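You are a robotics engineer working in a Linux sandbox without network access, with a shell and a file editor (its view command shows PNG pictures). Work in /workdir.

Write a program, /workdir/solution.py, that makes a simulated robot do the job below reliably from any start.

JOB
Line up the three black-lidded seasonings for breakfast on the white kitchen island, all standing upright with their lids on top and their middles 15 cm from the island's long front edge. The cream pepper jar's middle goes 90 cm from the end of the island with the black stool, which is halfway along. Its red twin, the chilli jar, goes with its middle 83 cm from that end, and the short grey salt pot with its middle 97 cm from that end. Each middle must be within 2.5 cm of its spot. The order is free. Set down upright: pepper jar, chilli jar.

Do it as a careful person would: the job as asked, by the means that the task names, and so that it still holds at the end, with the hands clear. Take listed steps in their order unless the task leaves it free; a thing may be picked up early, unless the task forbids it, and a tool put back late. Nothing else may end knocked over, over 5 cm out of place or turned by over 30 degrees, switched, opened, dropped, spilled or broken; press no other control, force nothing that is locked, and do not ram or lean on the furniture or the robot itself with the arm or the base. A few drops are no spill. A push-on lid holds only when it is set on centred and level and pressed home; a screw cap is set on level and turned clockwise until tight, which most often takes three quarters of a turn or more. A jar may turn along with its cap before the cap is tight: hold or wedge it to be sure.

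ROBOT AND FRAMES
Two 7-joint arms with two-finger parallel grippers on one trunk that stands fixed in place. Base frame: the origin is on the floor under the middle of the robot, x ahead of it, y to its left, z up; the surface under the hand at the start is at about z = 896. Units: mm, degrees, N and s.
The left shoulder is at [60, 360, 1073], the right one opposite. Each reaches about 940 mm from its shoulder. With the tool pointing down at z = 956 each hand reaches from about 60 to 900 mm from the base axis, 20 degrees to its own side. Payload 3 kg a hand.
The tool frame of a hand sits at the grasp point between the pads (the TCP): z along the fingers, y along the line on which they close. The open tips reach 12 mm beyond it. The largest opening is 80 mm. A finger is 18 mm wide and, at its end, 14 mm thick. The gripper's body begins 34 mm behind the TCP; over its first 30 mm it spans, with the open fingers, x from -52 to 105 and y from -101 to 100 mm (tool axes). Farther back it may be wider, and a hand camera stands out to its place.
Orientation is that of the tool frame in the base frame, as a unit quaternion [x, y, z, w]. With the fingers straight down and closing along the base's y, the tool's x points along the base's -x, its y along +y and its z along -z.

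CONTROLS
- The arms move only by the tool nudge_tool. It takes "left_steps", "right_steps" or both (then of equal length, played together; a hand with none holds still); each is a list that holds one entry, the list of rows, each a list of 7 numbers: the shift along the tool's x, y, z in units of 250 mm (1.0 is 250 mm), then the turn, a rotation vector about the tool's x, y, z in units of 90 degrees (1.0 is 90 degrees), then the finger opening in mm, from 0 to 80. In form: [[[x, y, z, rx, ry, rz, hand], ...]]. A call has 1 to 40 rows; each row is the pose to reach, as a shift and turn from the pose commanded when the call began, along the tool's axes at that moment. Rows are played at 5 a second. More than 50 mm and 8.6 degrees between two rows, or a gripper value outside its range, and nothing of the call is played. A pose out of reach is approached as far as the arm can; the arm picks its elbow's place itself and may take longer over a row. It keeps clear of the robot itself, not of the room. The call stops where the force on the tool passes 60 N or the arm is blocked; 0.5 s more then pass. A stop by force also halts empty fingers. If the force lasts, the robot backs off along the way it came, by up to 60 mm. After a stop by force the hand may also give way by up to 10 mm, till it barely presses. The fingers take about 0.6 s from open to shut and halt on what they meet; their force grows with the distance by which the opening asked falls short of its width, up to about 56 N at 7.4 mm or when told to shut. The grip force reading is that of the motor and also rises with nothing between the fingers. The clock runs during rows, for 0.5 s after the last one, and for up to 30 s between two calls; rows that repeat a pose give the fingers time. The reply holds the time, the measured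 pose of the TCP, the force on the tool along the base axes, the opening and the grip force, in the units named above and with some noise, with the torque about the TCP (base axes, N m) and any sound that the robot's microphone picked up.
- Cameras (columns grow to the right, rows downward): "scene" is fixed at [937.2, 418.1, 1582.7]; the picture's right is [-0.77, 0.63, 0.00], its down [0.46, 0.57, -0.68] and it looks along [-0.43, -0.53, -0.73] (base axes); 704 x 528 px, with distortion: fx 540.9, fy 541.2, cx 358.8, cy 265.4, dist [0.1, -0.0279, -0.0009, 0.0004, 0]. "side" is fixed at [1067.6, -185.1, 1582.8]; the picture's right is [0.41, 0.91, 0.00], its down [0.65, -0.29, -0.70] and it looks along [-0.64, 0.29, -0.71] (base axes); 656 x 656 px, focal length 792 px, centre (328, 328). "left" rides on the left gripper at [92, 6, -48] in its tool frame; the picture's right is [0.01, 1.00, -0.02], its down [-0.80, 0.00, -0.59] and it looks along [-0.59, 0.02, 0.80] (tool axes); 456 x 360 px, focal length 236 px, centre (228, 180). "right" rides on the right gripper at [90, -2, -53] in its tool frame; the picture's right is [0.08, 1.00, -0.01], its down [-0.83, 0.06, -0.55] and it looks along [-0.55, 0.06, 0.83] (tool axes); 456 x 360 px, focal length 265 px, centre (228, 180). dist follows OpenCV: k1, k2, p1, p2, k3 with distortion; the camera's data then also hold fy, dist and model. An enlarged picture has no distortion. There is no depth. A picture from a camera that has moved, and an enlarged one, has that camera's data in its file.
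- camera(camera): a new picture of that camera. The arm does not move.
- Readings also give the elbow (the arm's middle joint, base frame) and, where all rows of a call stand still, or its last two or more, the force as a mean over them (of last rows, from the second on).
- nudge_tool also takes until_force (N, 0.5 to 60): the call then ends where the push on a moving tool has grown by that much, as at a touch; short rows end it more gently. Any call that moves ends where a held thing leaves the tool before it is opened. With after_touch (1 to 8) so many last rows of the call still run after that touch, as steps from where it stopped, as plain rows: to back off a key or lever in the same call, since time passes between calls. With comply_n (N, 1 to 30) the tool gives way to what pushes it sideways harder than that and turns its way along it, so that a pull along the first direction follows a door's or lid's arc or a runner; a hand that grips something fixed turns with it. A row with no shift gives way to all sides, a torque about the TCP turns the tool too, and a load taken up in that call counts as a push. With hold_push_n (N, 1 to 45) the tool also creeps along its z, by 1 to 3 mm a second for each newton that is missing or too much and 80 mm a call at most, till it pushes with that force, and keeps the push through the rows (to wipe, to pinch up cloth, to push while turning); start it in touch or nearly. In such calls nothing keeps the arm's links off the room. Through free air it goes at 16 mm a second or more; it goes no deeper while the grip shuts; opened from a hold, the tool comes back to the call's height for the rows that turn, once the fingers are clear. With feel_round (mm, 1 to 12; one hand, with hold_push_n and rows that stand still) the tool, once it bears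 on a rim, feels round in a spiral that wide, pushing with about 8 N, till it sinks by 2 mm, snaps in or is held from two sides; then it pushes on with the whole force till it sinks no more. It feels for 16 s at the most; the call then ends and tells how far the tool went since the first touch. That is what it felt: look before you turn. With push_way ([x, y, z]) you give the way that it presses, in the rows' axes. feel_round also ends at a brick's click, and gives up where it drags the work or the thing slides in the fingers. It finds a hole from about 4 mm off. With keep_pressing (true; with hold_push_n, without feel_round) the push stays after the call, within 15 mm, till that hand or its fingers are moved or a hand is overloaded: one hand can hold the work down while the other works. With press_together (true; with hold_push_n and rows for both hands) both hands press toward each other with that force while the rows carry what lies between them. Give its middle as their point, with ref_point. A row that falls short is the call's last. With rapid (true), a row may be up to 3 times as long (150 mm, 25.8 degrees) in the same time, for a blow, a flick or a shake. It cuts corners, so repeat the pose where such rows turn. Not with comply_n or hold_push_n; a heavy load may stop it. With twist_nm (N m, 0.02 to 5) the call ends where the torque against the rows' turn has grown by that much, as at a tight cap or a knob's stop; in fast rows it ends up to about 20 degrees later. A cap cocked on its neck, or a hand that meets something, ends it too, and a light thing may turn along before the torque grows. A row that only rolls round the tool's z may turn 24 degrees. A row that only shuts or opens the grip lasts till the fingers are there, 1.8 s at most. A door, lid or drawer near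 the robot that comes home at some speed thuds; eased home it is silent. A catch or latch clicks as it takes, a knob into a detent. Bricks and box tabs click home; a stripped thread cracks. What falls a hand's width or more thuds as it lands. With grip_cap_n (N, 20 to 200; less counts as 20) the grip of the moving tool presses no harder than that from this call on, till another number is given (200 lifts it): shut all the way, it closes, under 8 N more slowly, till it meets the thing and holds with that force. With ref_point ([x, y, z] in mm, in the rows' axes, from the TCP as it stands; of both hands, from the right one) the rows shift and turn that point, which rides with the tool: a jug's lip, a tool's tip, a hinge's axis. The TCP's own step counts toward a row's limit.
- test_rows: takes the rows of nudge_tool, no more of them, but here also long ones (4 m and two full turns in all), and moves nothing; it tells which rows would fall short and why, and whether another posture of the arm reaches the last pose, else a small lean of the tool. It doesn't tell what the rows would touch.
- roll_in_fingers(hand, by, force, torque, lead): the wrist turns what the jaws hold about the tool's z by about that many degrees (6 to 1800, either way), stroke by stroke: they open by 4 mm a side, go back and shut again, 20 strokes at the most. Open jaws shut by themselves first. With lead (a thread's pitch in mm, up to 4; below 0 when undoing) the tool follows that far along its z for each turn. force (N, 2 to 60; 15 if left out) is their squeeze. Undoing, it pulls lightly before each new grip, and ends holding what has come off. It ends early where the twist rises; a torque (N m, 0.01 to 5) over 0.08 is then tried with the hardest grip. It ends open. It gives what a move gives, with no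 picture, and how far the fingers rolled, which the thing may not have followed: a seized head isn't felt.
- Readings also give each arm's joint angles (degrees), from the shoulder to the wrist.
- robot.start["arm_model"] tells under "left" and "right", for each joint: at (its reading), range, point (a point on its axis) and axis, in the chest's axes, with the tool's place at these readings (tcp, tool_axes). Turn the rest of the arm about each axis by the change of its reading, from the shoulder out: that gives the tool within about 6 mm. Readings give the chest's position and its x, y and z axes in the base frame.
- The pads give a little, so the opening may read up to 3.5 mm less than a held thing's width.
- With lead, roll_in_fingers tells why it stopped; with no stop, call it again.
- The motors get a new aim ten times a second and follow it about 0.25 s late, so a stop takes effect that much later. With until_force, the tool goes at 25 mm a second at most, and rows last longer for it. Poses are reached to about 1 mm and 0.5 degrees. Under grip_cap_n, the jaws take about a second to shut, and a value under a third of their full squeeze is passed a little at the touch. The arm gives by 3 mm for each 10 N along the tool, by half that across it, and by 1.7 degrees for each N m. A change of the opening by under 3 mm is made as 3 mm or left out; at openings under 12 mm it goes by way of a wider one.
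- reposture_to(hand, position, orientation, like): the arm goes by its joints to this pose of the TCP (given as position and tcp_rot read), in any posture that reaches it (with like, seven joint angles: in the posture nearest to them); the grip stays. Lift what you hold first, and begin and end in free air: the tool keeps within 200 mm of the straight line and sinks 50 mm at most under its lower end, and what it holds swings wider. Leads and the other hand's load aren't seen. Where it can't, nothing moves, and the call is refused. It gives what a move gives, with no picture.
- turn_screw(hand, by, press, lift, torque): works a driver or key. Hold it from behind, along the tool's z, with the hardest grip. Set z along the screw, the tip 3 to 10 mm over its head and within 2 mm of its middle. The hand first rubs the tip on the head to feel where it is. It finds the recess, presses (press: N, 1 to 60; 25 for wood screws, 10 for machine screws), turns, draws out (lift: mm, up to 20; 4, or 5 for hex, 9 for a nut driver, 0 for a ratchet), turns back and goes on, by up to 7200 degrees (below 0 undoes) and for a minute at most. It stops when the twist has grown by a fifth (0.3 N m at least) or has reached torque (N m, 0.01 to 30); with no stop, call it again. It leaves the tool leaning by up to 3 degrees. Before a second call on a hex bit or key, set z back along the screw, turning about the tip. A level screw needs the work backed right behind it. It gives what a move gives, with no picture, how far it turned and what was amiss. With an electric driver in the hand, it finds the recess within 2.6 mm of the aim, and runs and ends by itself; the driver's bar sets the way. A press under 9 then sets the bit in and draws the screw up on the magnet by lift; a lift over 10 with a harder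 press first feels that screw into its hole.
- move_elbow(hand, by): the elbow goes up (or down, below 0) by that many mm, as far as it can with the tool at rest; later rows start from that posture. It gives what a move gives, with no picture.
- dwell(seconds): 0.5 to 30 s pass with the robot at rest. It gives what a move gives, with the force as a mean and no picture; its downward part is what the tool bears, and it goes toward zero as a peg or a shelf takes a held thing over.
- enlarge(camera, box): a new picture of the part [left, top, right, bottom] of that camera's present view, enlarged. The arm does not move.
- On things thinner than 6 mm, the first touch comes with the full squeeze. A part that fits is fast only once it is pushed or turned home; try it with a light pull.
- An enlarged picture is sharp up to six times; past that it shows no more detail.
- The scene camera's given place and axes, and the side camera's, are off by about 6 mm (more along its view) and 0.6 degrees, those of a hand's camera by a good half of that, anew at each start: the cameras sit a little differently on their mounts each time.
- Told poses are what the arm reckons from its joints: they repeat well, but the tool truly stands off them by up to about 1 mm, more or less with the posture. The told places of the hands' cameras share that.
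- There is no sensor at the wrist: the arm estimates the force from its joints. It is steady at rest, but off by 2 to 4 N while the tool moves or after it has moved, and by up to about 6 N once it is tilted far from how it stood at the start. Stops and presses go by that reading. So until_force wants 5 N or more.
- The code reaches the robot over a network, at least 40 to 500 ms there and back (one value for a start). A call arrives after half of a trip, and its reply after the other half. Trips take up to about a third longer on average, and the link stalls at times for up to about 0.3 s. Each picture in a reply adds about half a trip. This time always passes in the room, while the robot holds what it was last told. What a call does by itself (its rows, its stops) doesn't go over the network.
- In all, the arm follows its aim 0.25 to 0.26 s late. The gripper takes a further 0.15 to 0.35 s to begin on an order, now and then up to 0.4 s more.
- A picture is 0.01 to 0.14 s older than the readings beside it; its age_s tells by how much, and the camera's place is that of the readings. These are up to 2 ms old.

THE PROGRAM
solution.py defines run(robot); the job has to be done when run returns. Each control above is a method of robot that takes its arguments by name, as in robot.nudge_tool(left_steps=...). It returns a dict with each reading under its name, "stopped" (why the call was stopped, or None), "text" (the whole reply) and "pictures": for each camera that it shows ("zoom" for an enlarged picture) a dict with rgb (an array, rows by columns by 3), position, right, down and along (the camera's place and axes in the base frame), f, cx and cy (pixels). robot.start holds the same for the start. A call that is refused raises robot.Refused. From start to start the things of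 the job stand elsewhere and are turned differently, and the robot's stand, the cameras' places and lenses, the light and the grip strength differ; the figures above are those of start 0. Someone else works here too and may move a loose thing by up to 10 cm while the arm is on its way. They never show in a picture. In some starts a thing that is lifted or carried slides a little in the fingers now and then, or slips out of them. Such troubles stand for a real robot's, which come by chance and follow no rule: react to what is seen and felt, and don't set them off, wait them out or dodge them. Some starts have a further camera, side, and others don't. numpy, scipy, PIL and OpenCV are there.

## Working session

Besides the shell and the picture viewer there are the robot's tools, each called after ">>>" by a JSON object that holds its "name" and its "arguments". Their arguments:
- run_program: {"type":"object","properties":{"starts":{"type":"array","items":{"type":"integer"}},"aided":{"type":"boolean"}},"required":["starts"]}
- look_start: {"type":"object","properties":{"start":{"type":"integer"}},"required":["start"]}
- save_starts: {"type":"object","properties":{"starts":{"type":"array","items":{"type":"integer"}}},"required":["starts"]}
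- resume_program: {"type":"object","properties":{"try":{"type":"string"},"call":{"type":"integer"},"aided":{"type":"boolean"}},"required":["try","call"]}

Start 0 reads:
t: 0.0
left_position: [619.7, 278.1, 1151.9]
left_tcp_rot: [0.001, 1.0, 0.0, 0.0]
left_contact_force: [0.0, 0.0, 0.0]
left_moment: [0.0, 0.0, 0.0]
left_gripper_width: 79.9
left_finger_force: 0.0
left_joint angles: [3.8, 0.6, 4.5, 105.8, 0.0, 73.6, 8.3]
left_elbow: [144.9, 348.0, 1388.1]
right_position: [656.1, -216.2, 1132.4]
right_tcp_rot: [0.0, 1.0, 0.0, -0.001]
right_contact_force: [0.0, 0.0, 0.0]
right_moment: [0.0, 0.0, 0.0]
right_gripper_width: 79.9
right_finger_force: 0.1
right_joint angles: [9.0, 9.6, 4.9, 97.1, -0.8, 73.4, 14.1]
right_elbow: [190.9, -332.0, 1371.2]
chest position: [-0.1, -0.0, 1072.9]
chest axes: [[1.0, -0.0002, 0.0], [0.0002, 1.0, 0.0], [0.0, 0.0, 1.0]]
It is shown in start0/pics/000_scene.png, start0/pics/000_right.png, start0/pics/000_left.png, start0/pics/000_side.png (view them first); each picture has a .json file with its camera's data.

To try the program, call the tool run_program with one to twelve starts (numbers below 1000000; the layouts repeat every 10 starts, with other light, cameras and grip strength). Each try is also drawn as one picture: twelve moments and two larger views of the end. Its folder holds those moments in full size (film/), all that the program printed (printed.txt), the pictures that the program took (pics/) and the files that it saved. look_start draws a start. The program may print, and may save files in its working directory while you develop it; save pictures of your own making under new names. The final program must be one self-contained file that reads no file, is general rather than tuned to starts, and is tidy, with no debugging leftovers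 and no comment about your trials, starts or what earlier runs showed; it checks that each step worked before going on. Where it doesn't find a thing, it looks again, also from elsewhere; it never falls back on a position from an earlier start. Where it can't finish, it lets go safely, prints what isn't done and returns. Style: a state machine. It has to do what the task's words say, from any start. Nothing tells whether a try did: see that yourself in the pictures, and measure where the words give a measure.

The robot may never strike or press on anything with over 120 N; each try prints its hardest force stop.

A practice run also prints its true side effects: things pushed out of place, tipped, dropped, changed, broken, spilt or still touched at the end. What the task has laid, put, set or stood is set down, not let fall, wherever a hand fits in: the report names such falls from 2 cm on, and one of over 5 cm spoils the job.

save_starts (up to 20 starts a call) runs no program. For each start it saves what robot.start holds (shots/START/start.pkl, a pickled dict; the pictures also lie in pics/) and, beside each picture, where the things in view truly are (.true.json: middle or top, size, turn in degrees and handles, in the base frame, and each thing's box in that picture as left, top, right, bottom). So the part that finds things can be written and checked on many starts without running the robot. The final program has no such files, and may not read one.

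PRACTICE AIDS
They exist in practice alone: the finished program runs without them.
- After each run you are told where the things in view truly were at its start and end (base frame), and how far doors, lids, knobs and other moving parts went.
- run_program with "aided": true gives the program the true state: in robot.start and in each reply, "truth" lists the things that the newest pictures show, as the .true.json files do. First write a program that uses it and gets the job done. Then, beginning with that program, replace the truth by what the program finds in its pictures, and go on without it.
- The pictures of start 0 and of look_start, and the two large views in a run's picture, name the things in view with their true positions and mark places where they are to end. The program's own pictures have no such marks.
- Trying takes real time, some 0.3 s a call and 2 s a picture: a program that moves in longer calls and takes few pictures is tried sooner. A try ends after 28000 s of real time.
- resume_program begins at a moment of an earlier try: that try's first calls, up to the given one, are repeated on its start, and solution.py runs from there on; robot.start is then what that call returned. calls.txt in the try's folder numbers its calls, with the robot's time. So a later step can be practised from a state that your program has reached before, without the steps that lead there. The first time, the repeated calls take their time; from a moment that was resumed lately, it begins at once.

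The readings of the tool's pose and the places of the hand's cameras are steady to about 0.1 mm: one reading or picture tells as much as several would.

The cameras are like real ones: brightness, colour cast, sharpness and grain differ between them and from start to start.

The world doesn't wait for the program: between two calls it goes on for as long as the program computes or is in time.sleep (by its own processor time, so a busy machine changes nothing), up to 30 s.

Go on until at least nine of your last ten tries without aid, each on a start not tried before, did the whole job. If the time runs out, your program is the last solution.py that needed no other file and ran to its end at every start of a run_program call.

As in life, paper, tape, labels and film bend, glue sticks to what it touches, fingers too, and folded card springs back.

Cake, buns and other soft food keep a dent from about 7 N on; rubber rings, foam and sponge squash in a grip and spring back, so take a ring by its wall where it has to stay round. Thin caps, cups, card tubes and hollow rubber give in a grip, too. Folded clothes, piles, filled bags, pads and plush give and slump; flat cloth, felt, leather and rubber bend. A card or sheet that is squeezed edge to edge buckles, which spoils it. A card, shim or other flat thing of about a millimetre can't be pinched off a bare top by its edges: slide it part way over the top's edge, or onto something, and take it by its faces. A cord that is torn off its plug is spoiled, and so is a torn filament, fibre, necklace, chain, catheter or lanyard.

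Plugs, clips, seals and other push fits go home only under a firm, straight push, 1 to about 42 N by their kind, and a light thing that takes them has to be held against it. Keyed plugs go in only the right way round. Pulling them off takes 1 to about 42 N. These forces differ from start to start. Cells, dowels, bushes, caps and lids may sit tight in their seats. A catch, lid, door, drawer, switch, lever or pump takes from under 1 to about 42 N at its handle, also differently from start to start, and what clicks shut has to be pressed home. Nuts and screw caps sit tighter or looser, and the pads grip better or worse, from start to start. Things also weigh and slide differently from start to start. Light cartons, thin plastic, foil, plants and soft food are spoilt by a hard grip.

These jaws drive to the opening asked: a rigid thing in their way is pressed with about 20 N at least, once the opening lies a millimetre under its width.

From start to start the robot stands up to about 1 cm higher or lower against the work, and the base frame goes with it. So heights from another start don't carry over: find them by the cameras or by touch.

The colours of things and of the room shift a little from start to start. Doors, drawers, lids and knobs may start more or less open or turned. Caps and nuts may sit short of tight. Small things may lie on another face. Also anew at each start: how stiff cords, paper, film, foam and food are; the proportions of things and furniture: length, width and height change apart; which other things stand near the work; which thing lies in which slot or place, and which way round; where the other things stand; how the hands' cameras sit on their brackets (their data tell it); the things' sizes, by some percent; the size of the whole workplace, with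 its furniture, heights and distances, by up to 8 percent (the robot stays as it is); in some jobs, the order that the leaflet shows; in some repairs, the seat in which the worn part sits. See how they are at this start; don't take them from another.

```bash
cd /workdir; ls -laR . | head -60; for f in start0/pics/*.json; do echo $f; cat $f; echo; done; nproc; free -g; python3 -c "import cv2, numpy, scipy; print(cv2.__version__, numpy.__version__, scipy.__version__)"
```

```text
.:
total 16
drwxr-xr-x  4 agent agent 4096 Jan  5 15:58 .
drwxr-xr-x 22 root  root  4096 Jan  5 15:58 ..
drwxr-xr-x  2 agent agent 4096 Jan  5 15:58 pics
drwxr-xr-x  3 agent agent 4096 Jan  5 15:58 start0

./pics:
total 8
drwxr-xr-x 2 agent agent 4096 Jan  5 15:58 .
drwxr-xr-x 4 agent agent 4096 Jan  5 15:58 ..

./start0:
total 12
drwxr-xr-x 3 agent agent 4096 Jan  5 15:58 .
drwxr-xr-x 4 agent agent 4096 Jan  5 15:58 ..
drwxr-xr-x 2 agent agent 4096 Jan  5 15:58 pics

./start0/pics:
total 1636
drwxr-xr-x 2 agent agent   4096 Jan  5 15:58 .
drwxr-xr-x 3 agent agent   4096 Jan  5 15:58 ..
-rw-r--r-- 1 agent agent    196 Jan  1  1970 000_left.json
-rw-r--r-- 1 agent agent 239179 Jan  1  1970 000_left.png
-rw-r--r-- 1 agent agent    197 Jan  1  1970 000_right.json
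-rw-r--r-- 1 agent agent 250460 Jan  1  1970 000_right.png
-rw-r--r-- 1 agent agent    271 Jan  1  1970 000_scene.json
-rw-r--r-- 1 agent agent 577756 Jan  1  1970 000_scene.png
-rw-r--r-- 1 agent agent    195 Jan  1  1970 000_side.json
-rw-r--r-- 1 agent agent 570192 Jan  1  1970 000_side.png
start0/pics/000_left.json
{"position": [527.8, 283.8, 1199.3], "right": [-0.0078, 0.9998, 0.0203], "down": [0.8048, -0.0058, 0.5935], "along": [0.5934, 0.021, -0.8046], "f": 235.9, "cx": 228.0, "cy": 180.0, "age_s": 0.034}
start0/pics/000_right.json
{"position": [566.4, -218.7, 1186.3], "right": [-0.0822, 0.9965, 0.0142], "down": [0.8316, 0.0608, 0.5521], "along": [0.5494, 0.0572, -0.8336], "f": 264.8, "cx": 228.0, "cy": 180.0, "age_s": 0.044}
start0/pics/000_scene.json
{"position": [937.2, 418.1, 1582.7], "right": [-0.7744, 0.6327, 0.0], "down": [0.4645, 0.5685, -0.679], "along": [-0.4296, -0.5258, -0.7341], "f": 540.9, "cx": 358.8, "cy": 265.4, "fy": 541.2, "dist": [0.1, -0.0279, -0.0009, 0.0004, 0], "model": "radial", "age_s": 0.078}
start0/pics/000_side.json
{"position": [1067.6, -185.1, 1582.8], "right": [0.405, 0.9143, 0.0], "down": [0.6485, -0.2872, -0.705], "along": [-0.6446, 0.2855, -0.7092], "f": 791.5, "cx": 328.0, "cy": 328.0, "age_s": 0.104}
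2
               total        used        free      shared  buff/cache   available
Mem:               3           0           3           0           0           3
Swap:              0           0           0
4.12.0 2.3.5 1.16.1
```

View /workdir/start0/pics/000_scene.png

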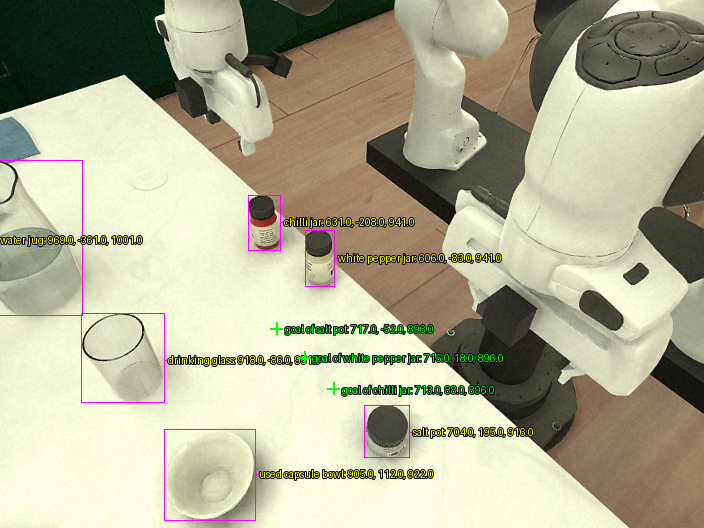

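View /workdir/start0/pics/000_side.png

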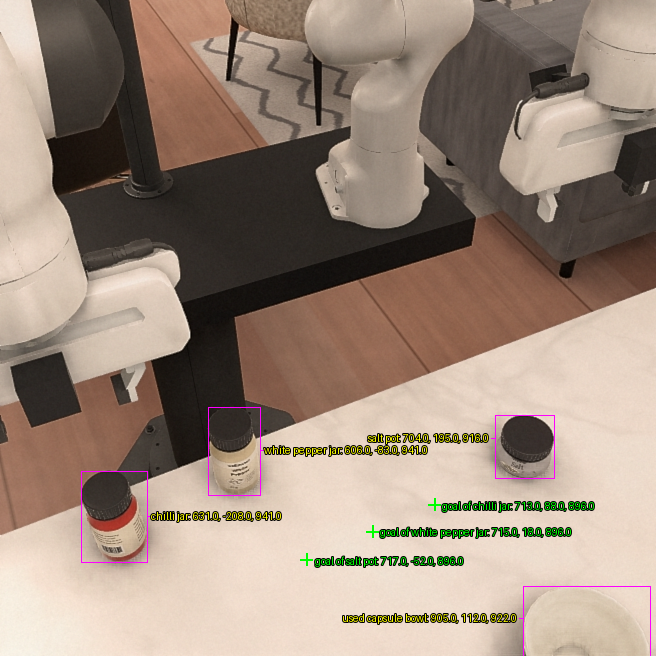

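View /workdir/start0/pics/000_left.png

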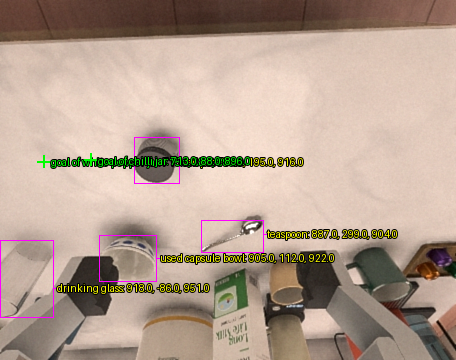

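View /workdir/start0/pics/000_right.png

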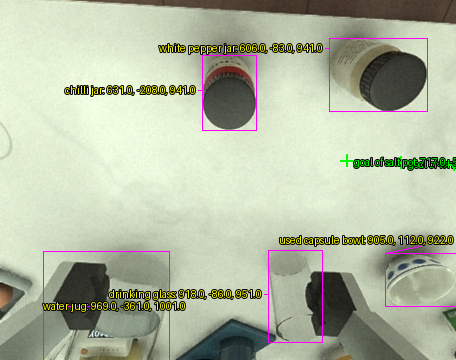

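>>> {"name": "save_starts", "arguments": {"starts": [0,1,2,3,4,5,6,7,8,9,10,11,12,13,14,15,16,17,18,19]}}

```text
shots/0: start.pkl, pics/000_scene.true.json, pics/000_right.true.json, pics/000_left.true.json, pics/000_side.true.json
shots/1: start.pkl, pics/000_scene.true.json, pics/000_right.true.json, pics/000_left.true.json, pics/000_side.true.json
shots/2: start.pkl, pics/000_scene.true.json, pics/000_right.true.json, pics/000_left.true.json, pics/000_side.true.json
shots/3: start.pkl, pics/000_scene.true.json, pics/000_right.true.json, pics/000_left.true.json, pics/000_side.true.json
shots/4: start.pkl, pics/000_scene.true.json, pics/000_right.true.json, pics/000_left.true.json, pics/000_side.true.json
shots/5: start.pkl, pics/000_scene.true.json, pics/000_right.true.json, pics/000_left.true.json, pics/000_side.true.json
shots/6: start.pkl, pics/000_scene.true.json, pics/000_right.true.json, pics/000_left.true.json, pics/000_side.true.json
shots/7: start.pkl, pics/000_scene.true.json, pics/000_right.true.json, pics/000_left.true.json, pics/000_side.true.json
shots/8: start.pkl, pics/000_scene.true.json, pics/000_right.true.json, pics/000_left.true.json, pics/000_side.true.json
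shots/9: start.pkl, pics/000_scene.true.json, pics/000_right.true.json, pics/000_left.true.json, pics/000_side.true.json
shots/10: start.pkl, pics/000_scene.true.json, pics/000_right.true.json, pics/000_left.true.json, pics/000_side.true.json
shots/11: start.pkl, pics/000_scene.true.json, pics/000_right.true.json, pics/000_left.true.json, pics/000_side.true.json
shots/12: start.pkl, pics/000_scene.true.json, pics/000_right.true.json, pics/000_left.true.json, pics/000_side.true.json
shots/13: start.pkl, pics/000_scene.true.json, pics/000_right.true.json, pics/000_left.true.json, pics/000_side.true.json
shots/14: start.pkl, pics/000_scene.true.json, pics/000_right.true.json, pics/000_left.true.json, pics/000_side.true.json
shots/15: start.pkl, pics/000_scene.true.json, pics/000_right.true.json, pics/000_left.true.json, pics/000_side.true.json
shots/16: start.pkl, pics/000_scene.true.json, pics/000_right.true.json, pics/000_left.true.json, pics/000_side.true.json
shots/17: start.pkl, pics/000_scene.true.json, pics/000_right.true.json, pics/000_left.true.json, pics/000_side.true.json
shots/18: start.pkl, pics/000_scene.true.json, pics/000_right.true.json, pics/000_left.true.json, pics/000_side.true.json
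shots/19: start.pkl, pics/000_scene.true.json, pics/000_right.true.json, pics/000_left.true.json, pics/000_side.true.json
```

>>> {"name": "look_start", "arguments": {"start": 1}}

```text
t: 0.0
left_position: [497.1, 203.8, 1156.6]
left_tcp_rot: [0.0, 1.0, -0.002, 0.0]
left_contact_force: [0.0, 0.0, 0.0]
left_moment: [0.0, 0.0, 0.0]
left_gripper_width: 79.9
left_finger_force: 0.0
left_joint angles: [9.7, -17.6, 8.8, 124.7, 2.9, 72.6, 17.2]
left_elbow: [40.9, 351.0, 1398.7]
right_position: [551.0, -275.4, 1146.4]
right_tcp_rot: [0.0, 1.0, 0.0, 0.0]
right_contact_force: [0.0, 0.0, 0.0]
right_moment: [0.0, 0.0, 0.0]
right_gripper_width: 79.9
right_finger_force: 0.0
right_joint angles: [4.8, -11.1, 4.6, 119.9, 1.0, 71.2, 9.0]
right_elbow: [79.1, -352.0, 1399.2]
chest position: [0.0, -0.0, 1073.0]
chest axes: [[1.0, 0.0, 0.0], [0.0, 1.0, 0.0], [0.0, 0.0, 1.0]]
pictures: runs/002_start1/pics/000_scene.png, runs/002_start1/pics/000_right.png, runs/002_start1/pics/000_left.png, runs/002_start1/pics/000_side.png
```

```bash
cd /workdir; cat shots/0/pics/000_scene.true.json; echo; cat shots/0/pics/000_left.true.json; echo; python3 -c "
import pickle
d=pickle.load(open('shots/0/start.pkl','rb'))
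for k,v in d.items():
    if k=='pictures':
        for c,p in v.items(): print(c,{a:(b if a!='rgb' else (b.shape,b.dtype)) for a,b in p.items()})
    else: print(k,repr(v))
"; ls shots/0/pics
```

```text
{"time_s": 0.0, "things": [{"name": "white pepper jar", "centre": [606.0, -83.0, 941.0], "size": [45.0, 45.0, 89.0], "yaw": 87.0, "tilt": 0, "foot_top_z": [896.0, 986.0], "box": [305, 230, 334, 286]}, {"name": "island front", "top": [690.0, 18.0, 896.0], "size": [220.0, 1700.0], "yaw": -178.0}, {"name": "chilli jar", "centre": [631.0, -208.0, 941.0], "size": [45.0, 45.0, 89.0], "yaw": -67.0, "tilt": 0, "foot_top_z": [896.0, 986.0], "box": [248, 195, 280, 250]}, {"name": "salt pot", "centre": [704.0, 195.0, 916.0], "size": [56.0, 56.0, 40.0], "yaw": 41.0, "tilt": 0, "foot_top_z": [896.0, 936.0], "box": [364, 405, 409, 457]}, {"name": "drinking glass", "centre": [918.0, -86.0, 951.0], "size": [72.0, 70.0, 110.0], "yaw": -178.0, "tilt": 0, "foot_top_z": [896.0, 1007.0], "box": [81, 313, 164, 402]}, {"name": "teaspoon", "centre": [887.0, 299.0, 904.0], "size": [146.0, 30.0, 15.0], "yaw": 129.0, "tilt": 0, "foot_top_z": [896.0, 912.0], "handles": [[900.0, 283.0, 904.0]]}, {"name": "water jug", "centre": [969.0, -361.0, 1001.0], "size": [175.0, 119.0, 210.0], "yaw": -70.0, "tilt": 0, "foot_top_z": [896.0, 1106.0], "handles": [[997.0, -436.0, 1030.0]], "box": [-4, 160, 82, 315]}, {"name": "used capsule bowl", "centre": [905.0, 112.0, 922.0], "size": [100.0, 98.0, 51.0], "yaw": 155.0, "tilt": 0, "foot_top_z": [896.0, 948.0], "box": [164, 429, 255, 520]}]}
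{"time_s": 0.0, "things": [{"name": "white pepper jar", "centre": [606.0, -83.0, 941.0], "size": [45.0, 45.0, 89.0], "yaw": 87.0, "tilt": 0, "foot_top_z": [896.0, 986.0]}, {"name": "island front", "top": [690.0, 18.0, 896.0], "size": [220.0, 1700.0], "yaw": -178.0}, {"name": "chilli jar", "centre": [631.0, -208.0, 941.0], "size": [45.0, 45.0, 89.0], "yaw": -67.0, "tilt": 0, "foot_top_z": [896.0, 986.0]}, {"name": "salt pot", "centre": [704.0, 195.0, 916.0], "size": [56.0, 56.0, 40.0], "yaw": 41.0, "tilt": 0, "foot_top_z": [896.0, 936.0], "box": [134, 137, 179, 183]}, {"name": "drinking glass", "centre": [918.0, -86.0, 951.0], "size": [72.0, 70.0, 110.0], "yaw": -178.0, "tilt": 0, "foot_top_z": [896.0, 1007.0], "box": [0, 240, 53, 317]}, {"name": "teaspoon", "centre": [887.0, 299.0, 904.0], "size": [146.0, 30.0, 15.0], "yaw": 129.0, "tilt": 0, "foot_top_z": [896.0, 912.0], "handles": [[900.0, 283.0, 904.0]], "box": [201, 220, 263, 252]}, {"name": "water jug", "centre": [969.0, -361.0, 1001.0], "size": [175.0, 119.0, 210.0], "yaw": -70.0, "tilt": 0, "foot_top_z": [896.0, 1106.0], "handles": [[997.0, -436.0, 1030.0]]}, {"name": "used capsule bowl", "centre": [905.0, 112.0, 922.0], "size": [100.0, 98.0, 51.0], "yaw": 155.0, "tilt": 0, "foot_top_z": [896.0, 948.0], "box": [99, 235, 156, 281]}]}
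stopped None
text 't: 0.0\nleft_position: [619.7, 278.1, 1151.9]\nleft_tcp_rot: [0.001, 1.0, 0.0, 0.0]\nleft_contact_force: [0.0, 0.0, 0.0]\nleft_moment: [0.0, 0.0, 0.0]\nleft_gripper_width: 79.9\nleft_finger_force: 0.0\nleft_joint angles: [3.8, 0.6, 4.5, 105.8, 0.0, 73.6, 8.3]\nleft_elbow: [144.9, 348.0, 1388.1]\nright_position: [656.1, -216.2, 1132.4]\nright_tcp_rot: [0.0, 1.0, 0.0, -0.001]\nright_contact_force: [0.0, 0.0, 0.0]\nright_moment: [0.0, 0.0, 0.0]\nright_gripper_width: 79.9\nright_finger_force: 0.1\nright_joint angles: [9.0, 9.6, 4.9, 97.1, -0.8, 73.4, 14.1]\nright_elbow: [190.9, -332.0, 1371.2]\nchest position: [-0.1, -0.0, 1072.9]\nchest axes: [[1.0, -0.0002, 0.0], [0.0002, 1.0, 0.0], [0.0, 0.0, 1.0]]'
t 0.0
left_position [619.7, 278.1, 1151.9]
left_tcp_rot [0.001, 1.0, 0.0, 0.0]
left_contact_force [0.0, 0.0, 0.0]
left_moment [0.0, 0.0, 0.0]
left_gripper_width 79.9
left_finger_force 0.0
left_joint angles [3.8, 0.6, 4.5, 105.8, 0.0, 73.6, 8.3]
left_elbow [144.9, 348.0, 1388.1]
right_position [656.1, -216.2, 1132.4]
right_tcp_rot [0.0, 1.0, 0.0, -0.001]
right_contact_force [0.0, 0.0, 0.0]
right_moment [0.0, 0.0, 0.0]
right_gripper_width 79.9
right_finger_force 0.1
right_joint angles [9.0, 9.6, 4.9, 97.1, -0.8, 73.4, 14.1]
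right_elbow [190.9, -332.0, 1371.2]
chest position [-0.1, -0.0, 1072.9]
chest axes [[1.0, -0.0002, 0.0], [0.0002, 1.0, 0.0], [0.0, 0.0, 1.0]]
scene {'position': array([ 937.2,  418.1, 1582.7]), 'right': array([-0.7744,  0.6327,  0.    ]), 'down': array([ 0.4645,  0.5685, -0.679 ]), 'along': array([-0.4296, -0.5258, -0.7341]), 'f': 540.9, 'cx': 358.8, 'cy': 265.4, 'fy': 541.2, 'dist': array([ 0.1   , -0.0279, -0.0009,  0.0004,  0.    ]), 'model': 'radial', 'age_s': 0.078, 'rgb': ((528, 704, 3), dtype('uint8'))}
right {'position': array([ 566.4, -218.7, 1186.3]), 'right': array([-0.0822,  0.9965,  0.0142]), 'down': array([0.8316, 0.0608, 0.5521]), 'along': array([ 0.5494,  0.0572, -0.8336]), 'f': 264.8, 'cx': 228.0, 'cy': 180.0, 'age_s': 0.044, 'rgb': ((360, 456, 3), dtype('uint8'))}
left {'position': array([ 527.8,  283.8, 1199.3]), 'right': array([-0.0078,  0.9998,  0.0203]), 'down': array([ 0.8048, -0.0058,  0.5935]), 'along': array([ 0.5934,  0.021 , -0.8046]), 'f': 235.9, 'cx': 228.0, 'cy': 180.0, 'age_s': 0.034, 'rgb': ((360, 456, 3), dtype('uint8'))}
side {'position': array([1067.6, -185.1, 1582.8]), 'right': array([0.405 , 0.9143, 0.    ]), 'down': array([ 0.6485, -0.2872, -0.705 ]), 'along': array([-0.6446,  0.2855, -0.7092]), 'f': 791.5, 'cx': 328.0, 'cy': 328.0, 'age_s': 0.104, 'rgb': ((656, 656, 3), dtype('uint8'))}
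arm_model {'left': {'at': [3.79, 0.63, 4.52, 105.78, -0.01, 73.6, 8.27], 'range': [[-164.0, 164.0], [-99.0, 99.0], [-164.0, 164.0], [6.0, 174.0], [-164.0, 164.0], [-33.0, 179.0], [-209.0, 119.0]], 'point': [[60.0, 360.0, 0.0], [60.0, 360.0, 0.0], [63.4, 359.8, 316.0], [145.1, 347.8, 315.1], [532.6, 291.2, 285.8], [532.6, 291.2, 285.8], [619.7, 278.4, 178.8]], 'axis': [[0.0, 0.0, -1.0], [0.0661, 0.9978, 0.0], [-0.0109, 0.0007, -0.9999], [0.1446, 0.9895, -0.0009], [-0.9492, 0.139, 0.2825], [0.1447, 0.9895, -0.0006], [0.0002, 0.0006, 1.0]], 'slides': [False, False, False, False, False, False, False], 'tcp': [619.7, 278.3, 78.8], 'tool_axes': [[-1.0, 0.0008, 0.0002], [0.0008, 1.0, -0.0006], [-0.0002, -0.0006, -1.0]]}, 'right': {'at': [9.04, 9.62, 4.9, 97.12, -0.82, 73.37, 14.08], 'range': [[-164.0, 164.0], [-99.0, 99.0], [-164.0, 164.0], [6.0, 174.0], [-164.0, 164.0], [-33.0, 179.0], [-209.0, 119.0]], 'point': [[60.0, -360.0, 0.0], [60.0, -360.0, 0.0], [112.1, -351.7, 311.6], [191.1, -332.0, 297.8], [571.0, -237.7, 266.5], [571.0, -237.7, 266.5], [656.3, -216.2, 159.4]], 'axis': [[0.0, 0.0, 1.0], [-0.1572, 0.9876, 0.0], [0.165, 0.0263, 0.986], [-0.2398, 0.9707, 0.0143], [0.9289, 0.2336, -0.2873], [-0.2438, 0.9698, 0.0006], [-0.0012, 0.0003, -1.0]], 'slides': [False, False, False, False, False, False, False], 'tcp': [656.1, -216.2, 59.4], 'tool_axes': [[-1.0, -0.0004, 0.0012], [-0.0004, 1.0, 0.0003], [-0.0012, 0.0003, -1.0]]}}
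000_left.json
000_left.png
000_left.true.json
000_right.json
000_right.png
000_right.true.json
000_scene.json
000_scene.png
000_scene.true.json
000_side.json
000_side.png
000_side.true.json
```

```bash
cd /workdir; mkdir -p dev view; cat > dev/mont.py <<'E'
import pickle,cv2,numpy as np
def mont(ims,cols,w=None):
    if w: ims=[cv2.resize(i,(w,int(i.shape[0]*w/i.shape[1])),interpolation=cv2.INTER_AREA) for i in ims]
    H=max(i.shape[0] for i in ims);W=max(i.shape[1] for i in ims)
    R=(len(ims)+cols-1)//cols
    o=np.zeros((R*H,cols*W,3),np.uint8)
    for k,i in enumerate(ims): o[k//cols*H:k//cols*H+i.shape[0],k%cols*W:k%cols*W+i.shape[1]]=i
    return o
if __name__=='__main__':
  for cam in ['scene','side','left','right']:
    ims=[]
    for s in range(12):
        d=pickle.load(open(f'shots/{s}/start.pkl','rb'))
        if cam in d['pictures']:
            i=d['pictures'][cam]['rgb'][...,::-1].copy(); cv2.putText(i,str(s),(10,30),0,1,(0,0,255),2); ims.append(i)
    cv2.imwrite(f'view/m_{cam}.png',mont(ims,4,480))
E
python3 dev/mont.py
```

```text
(no output)
```

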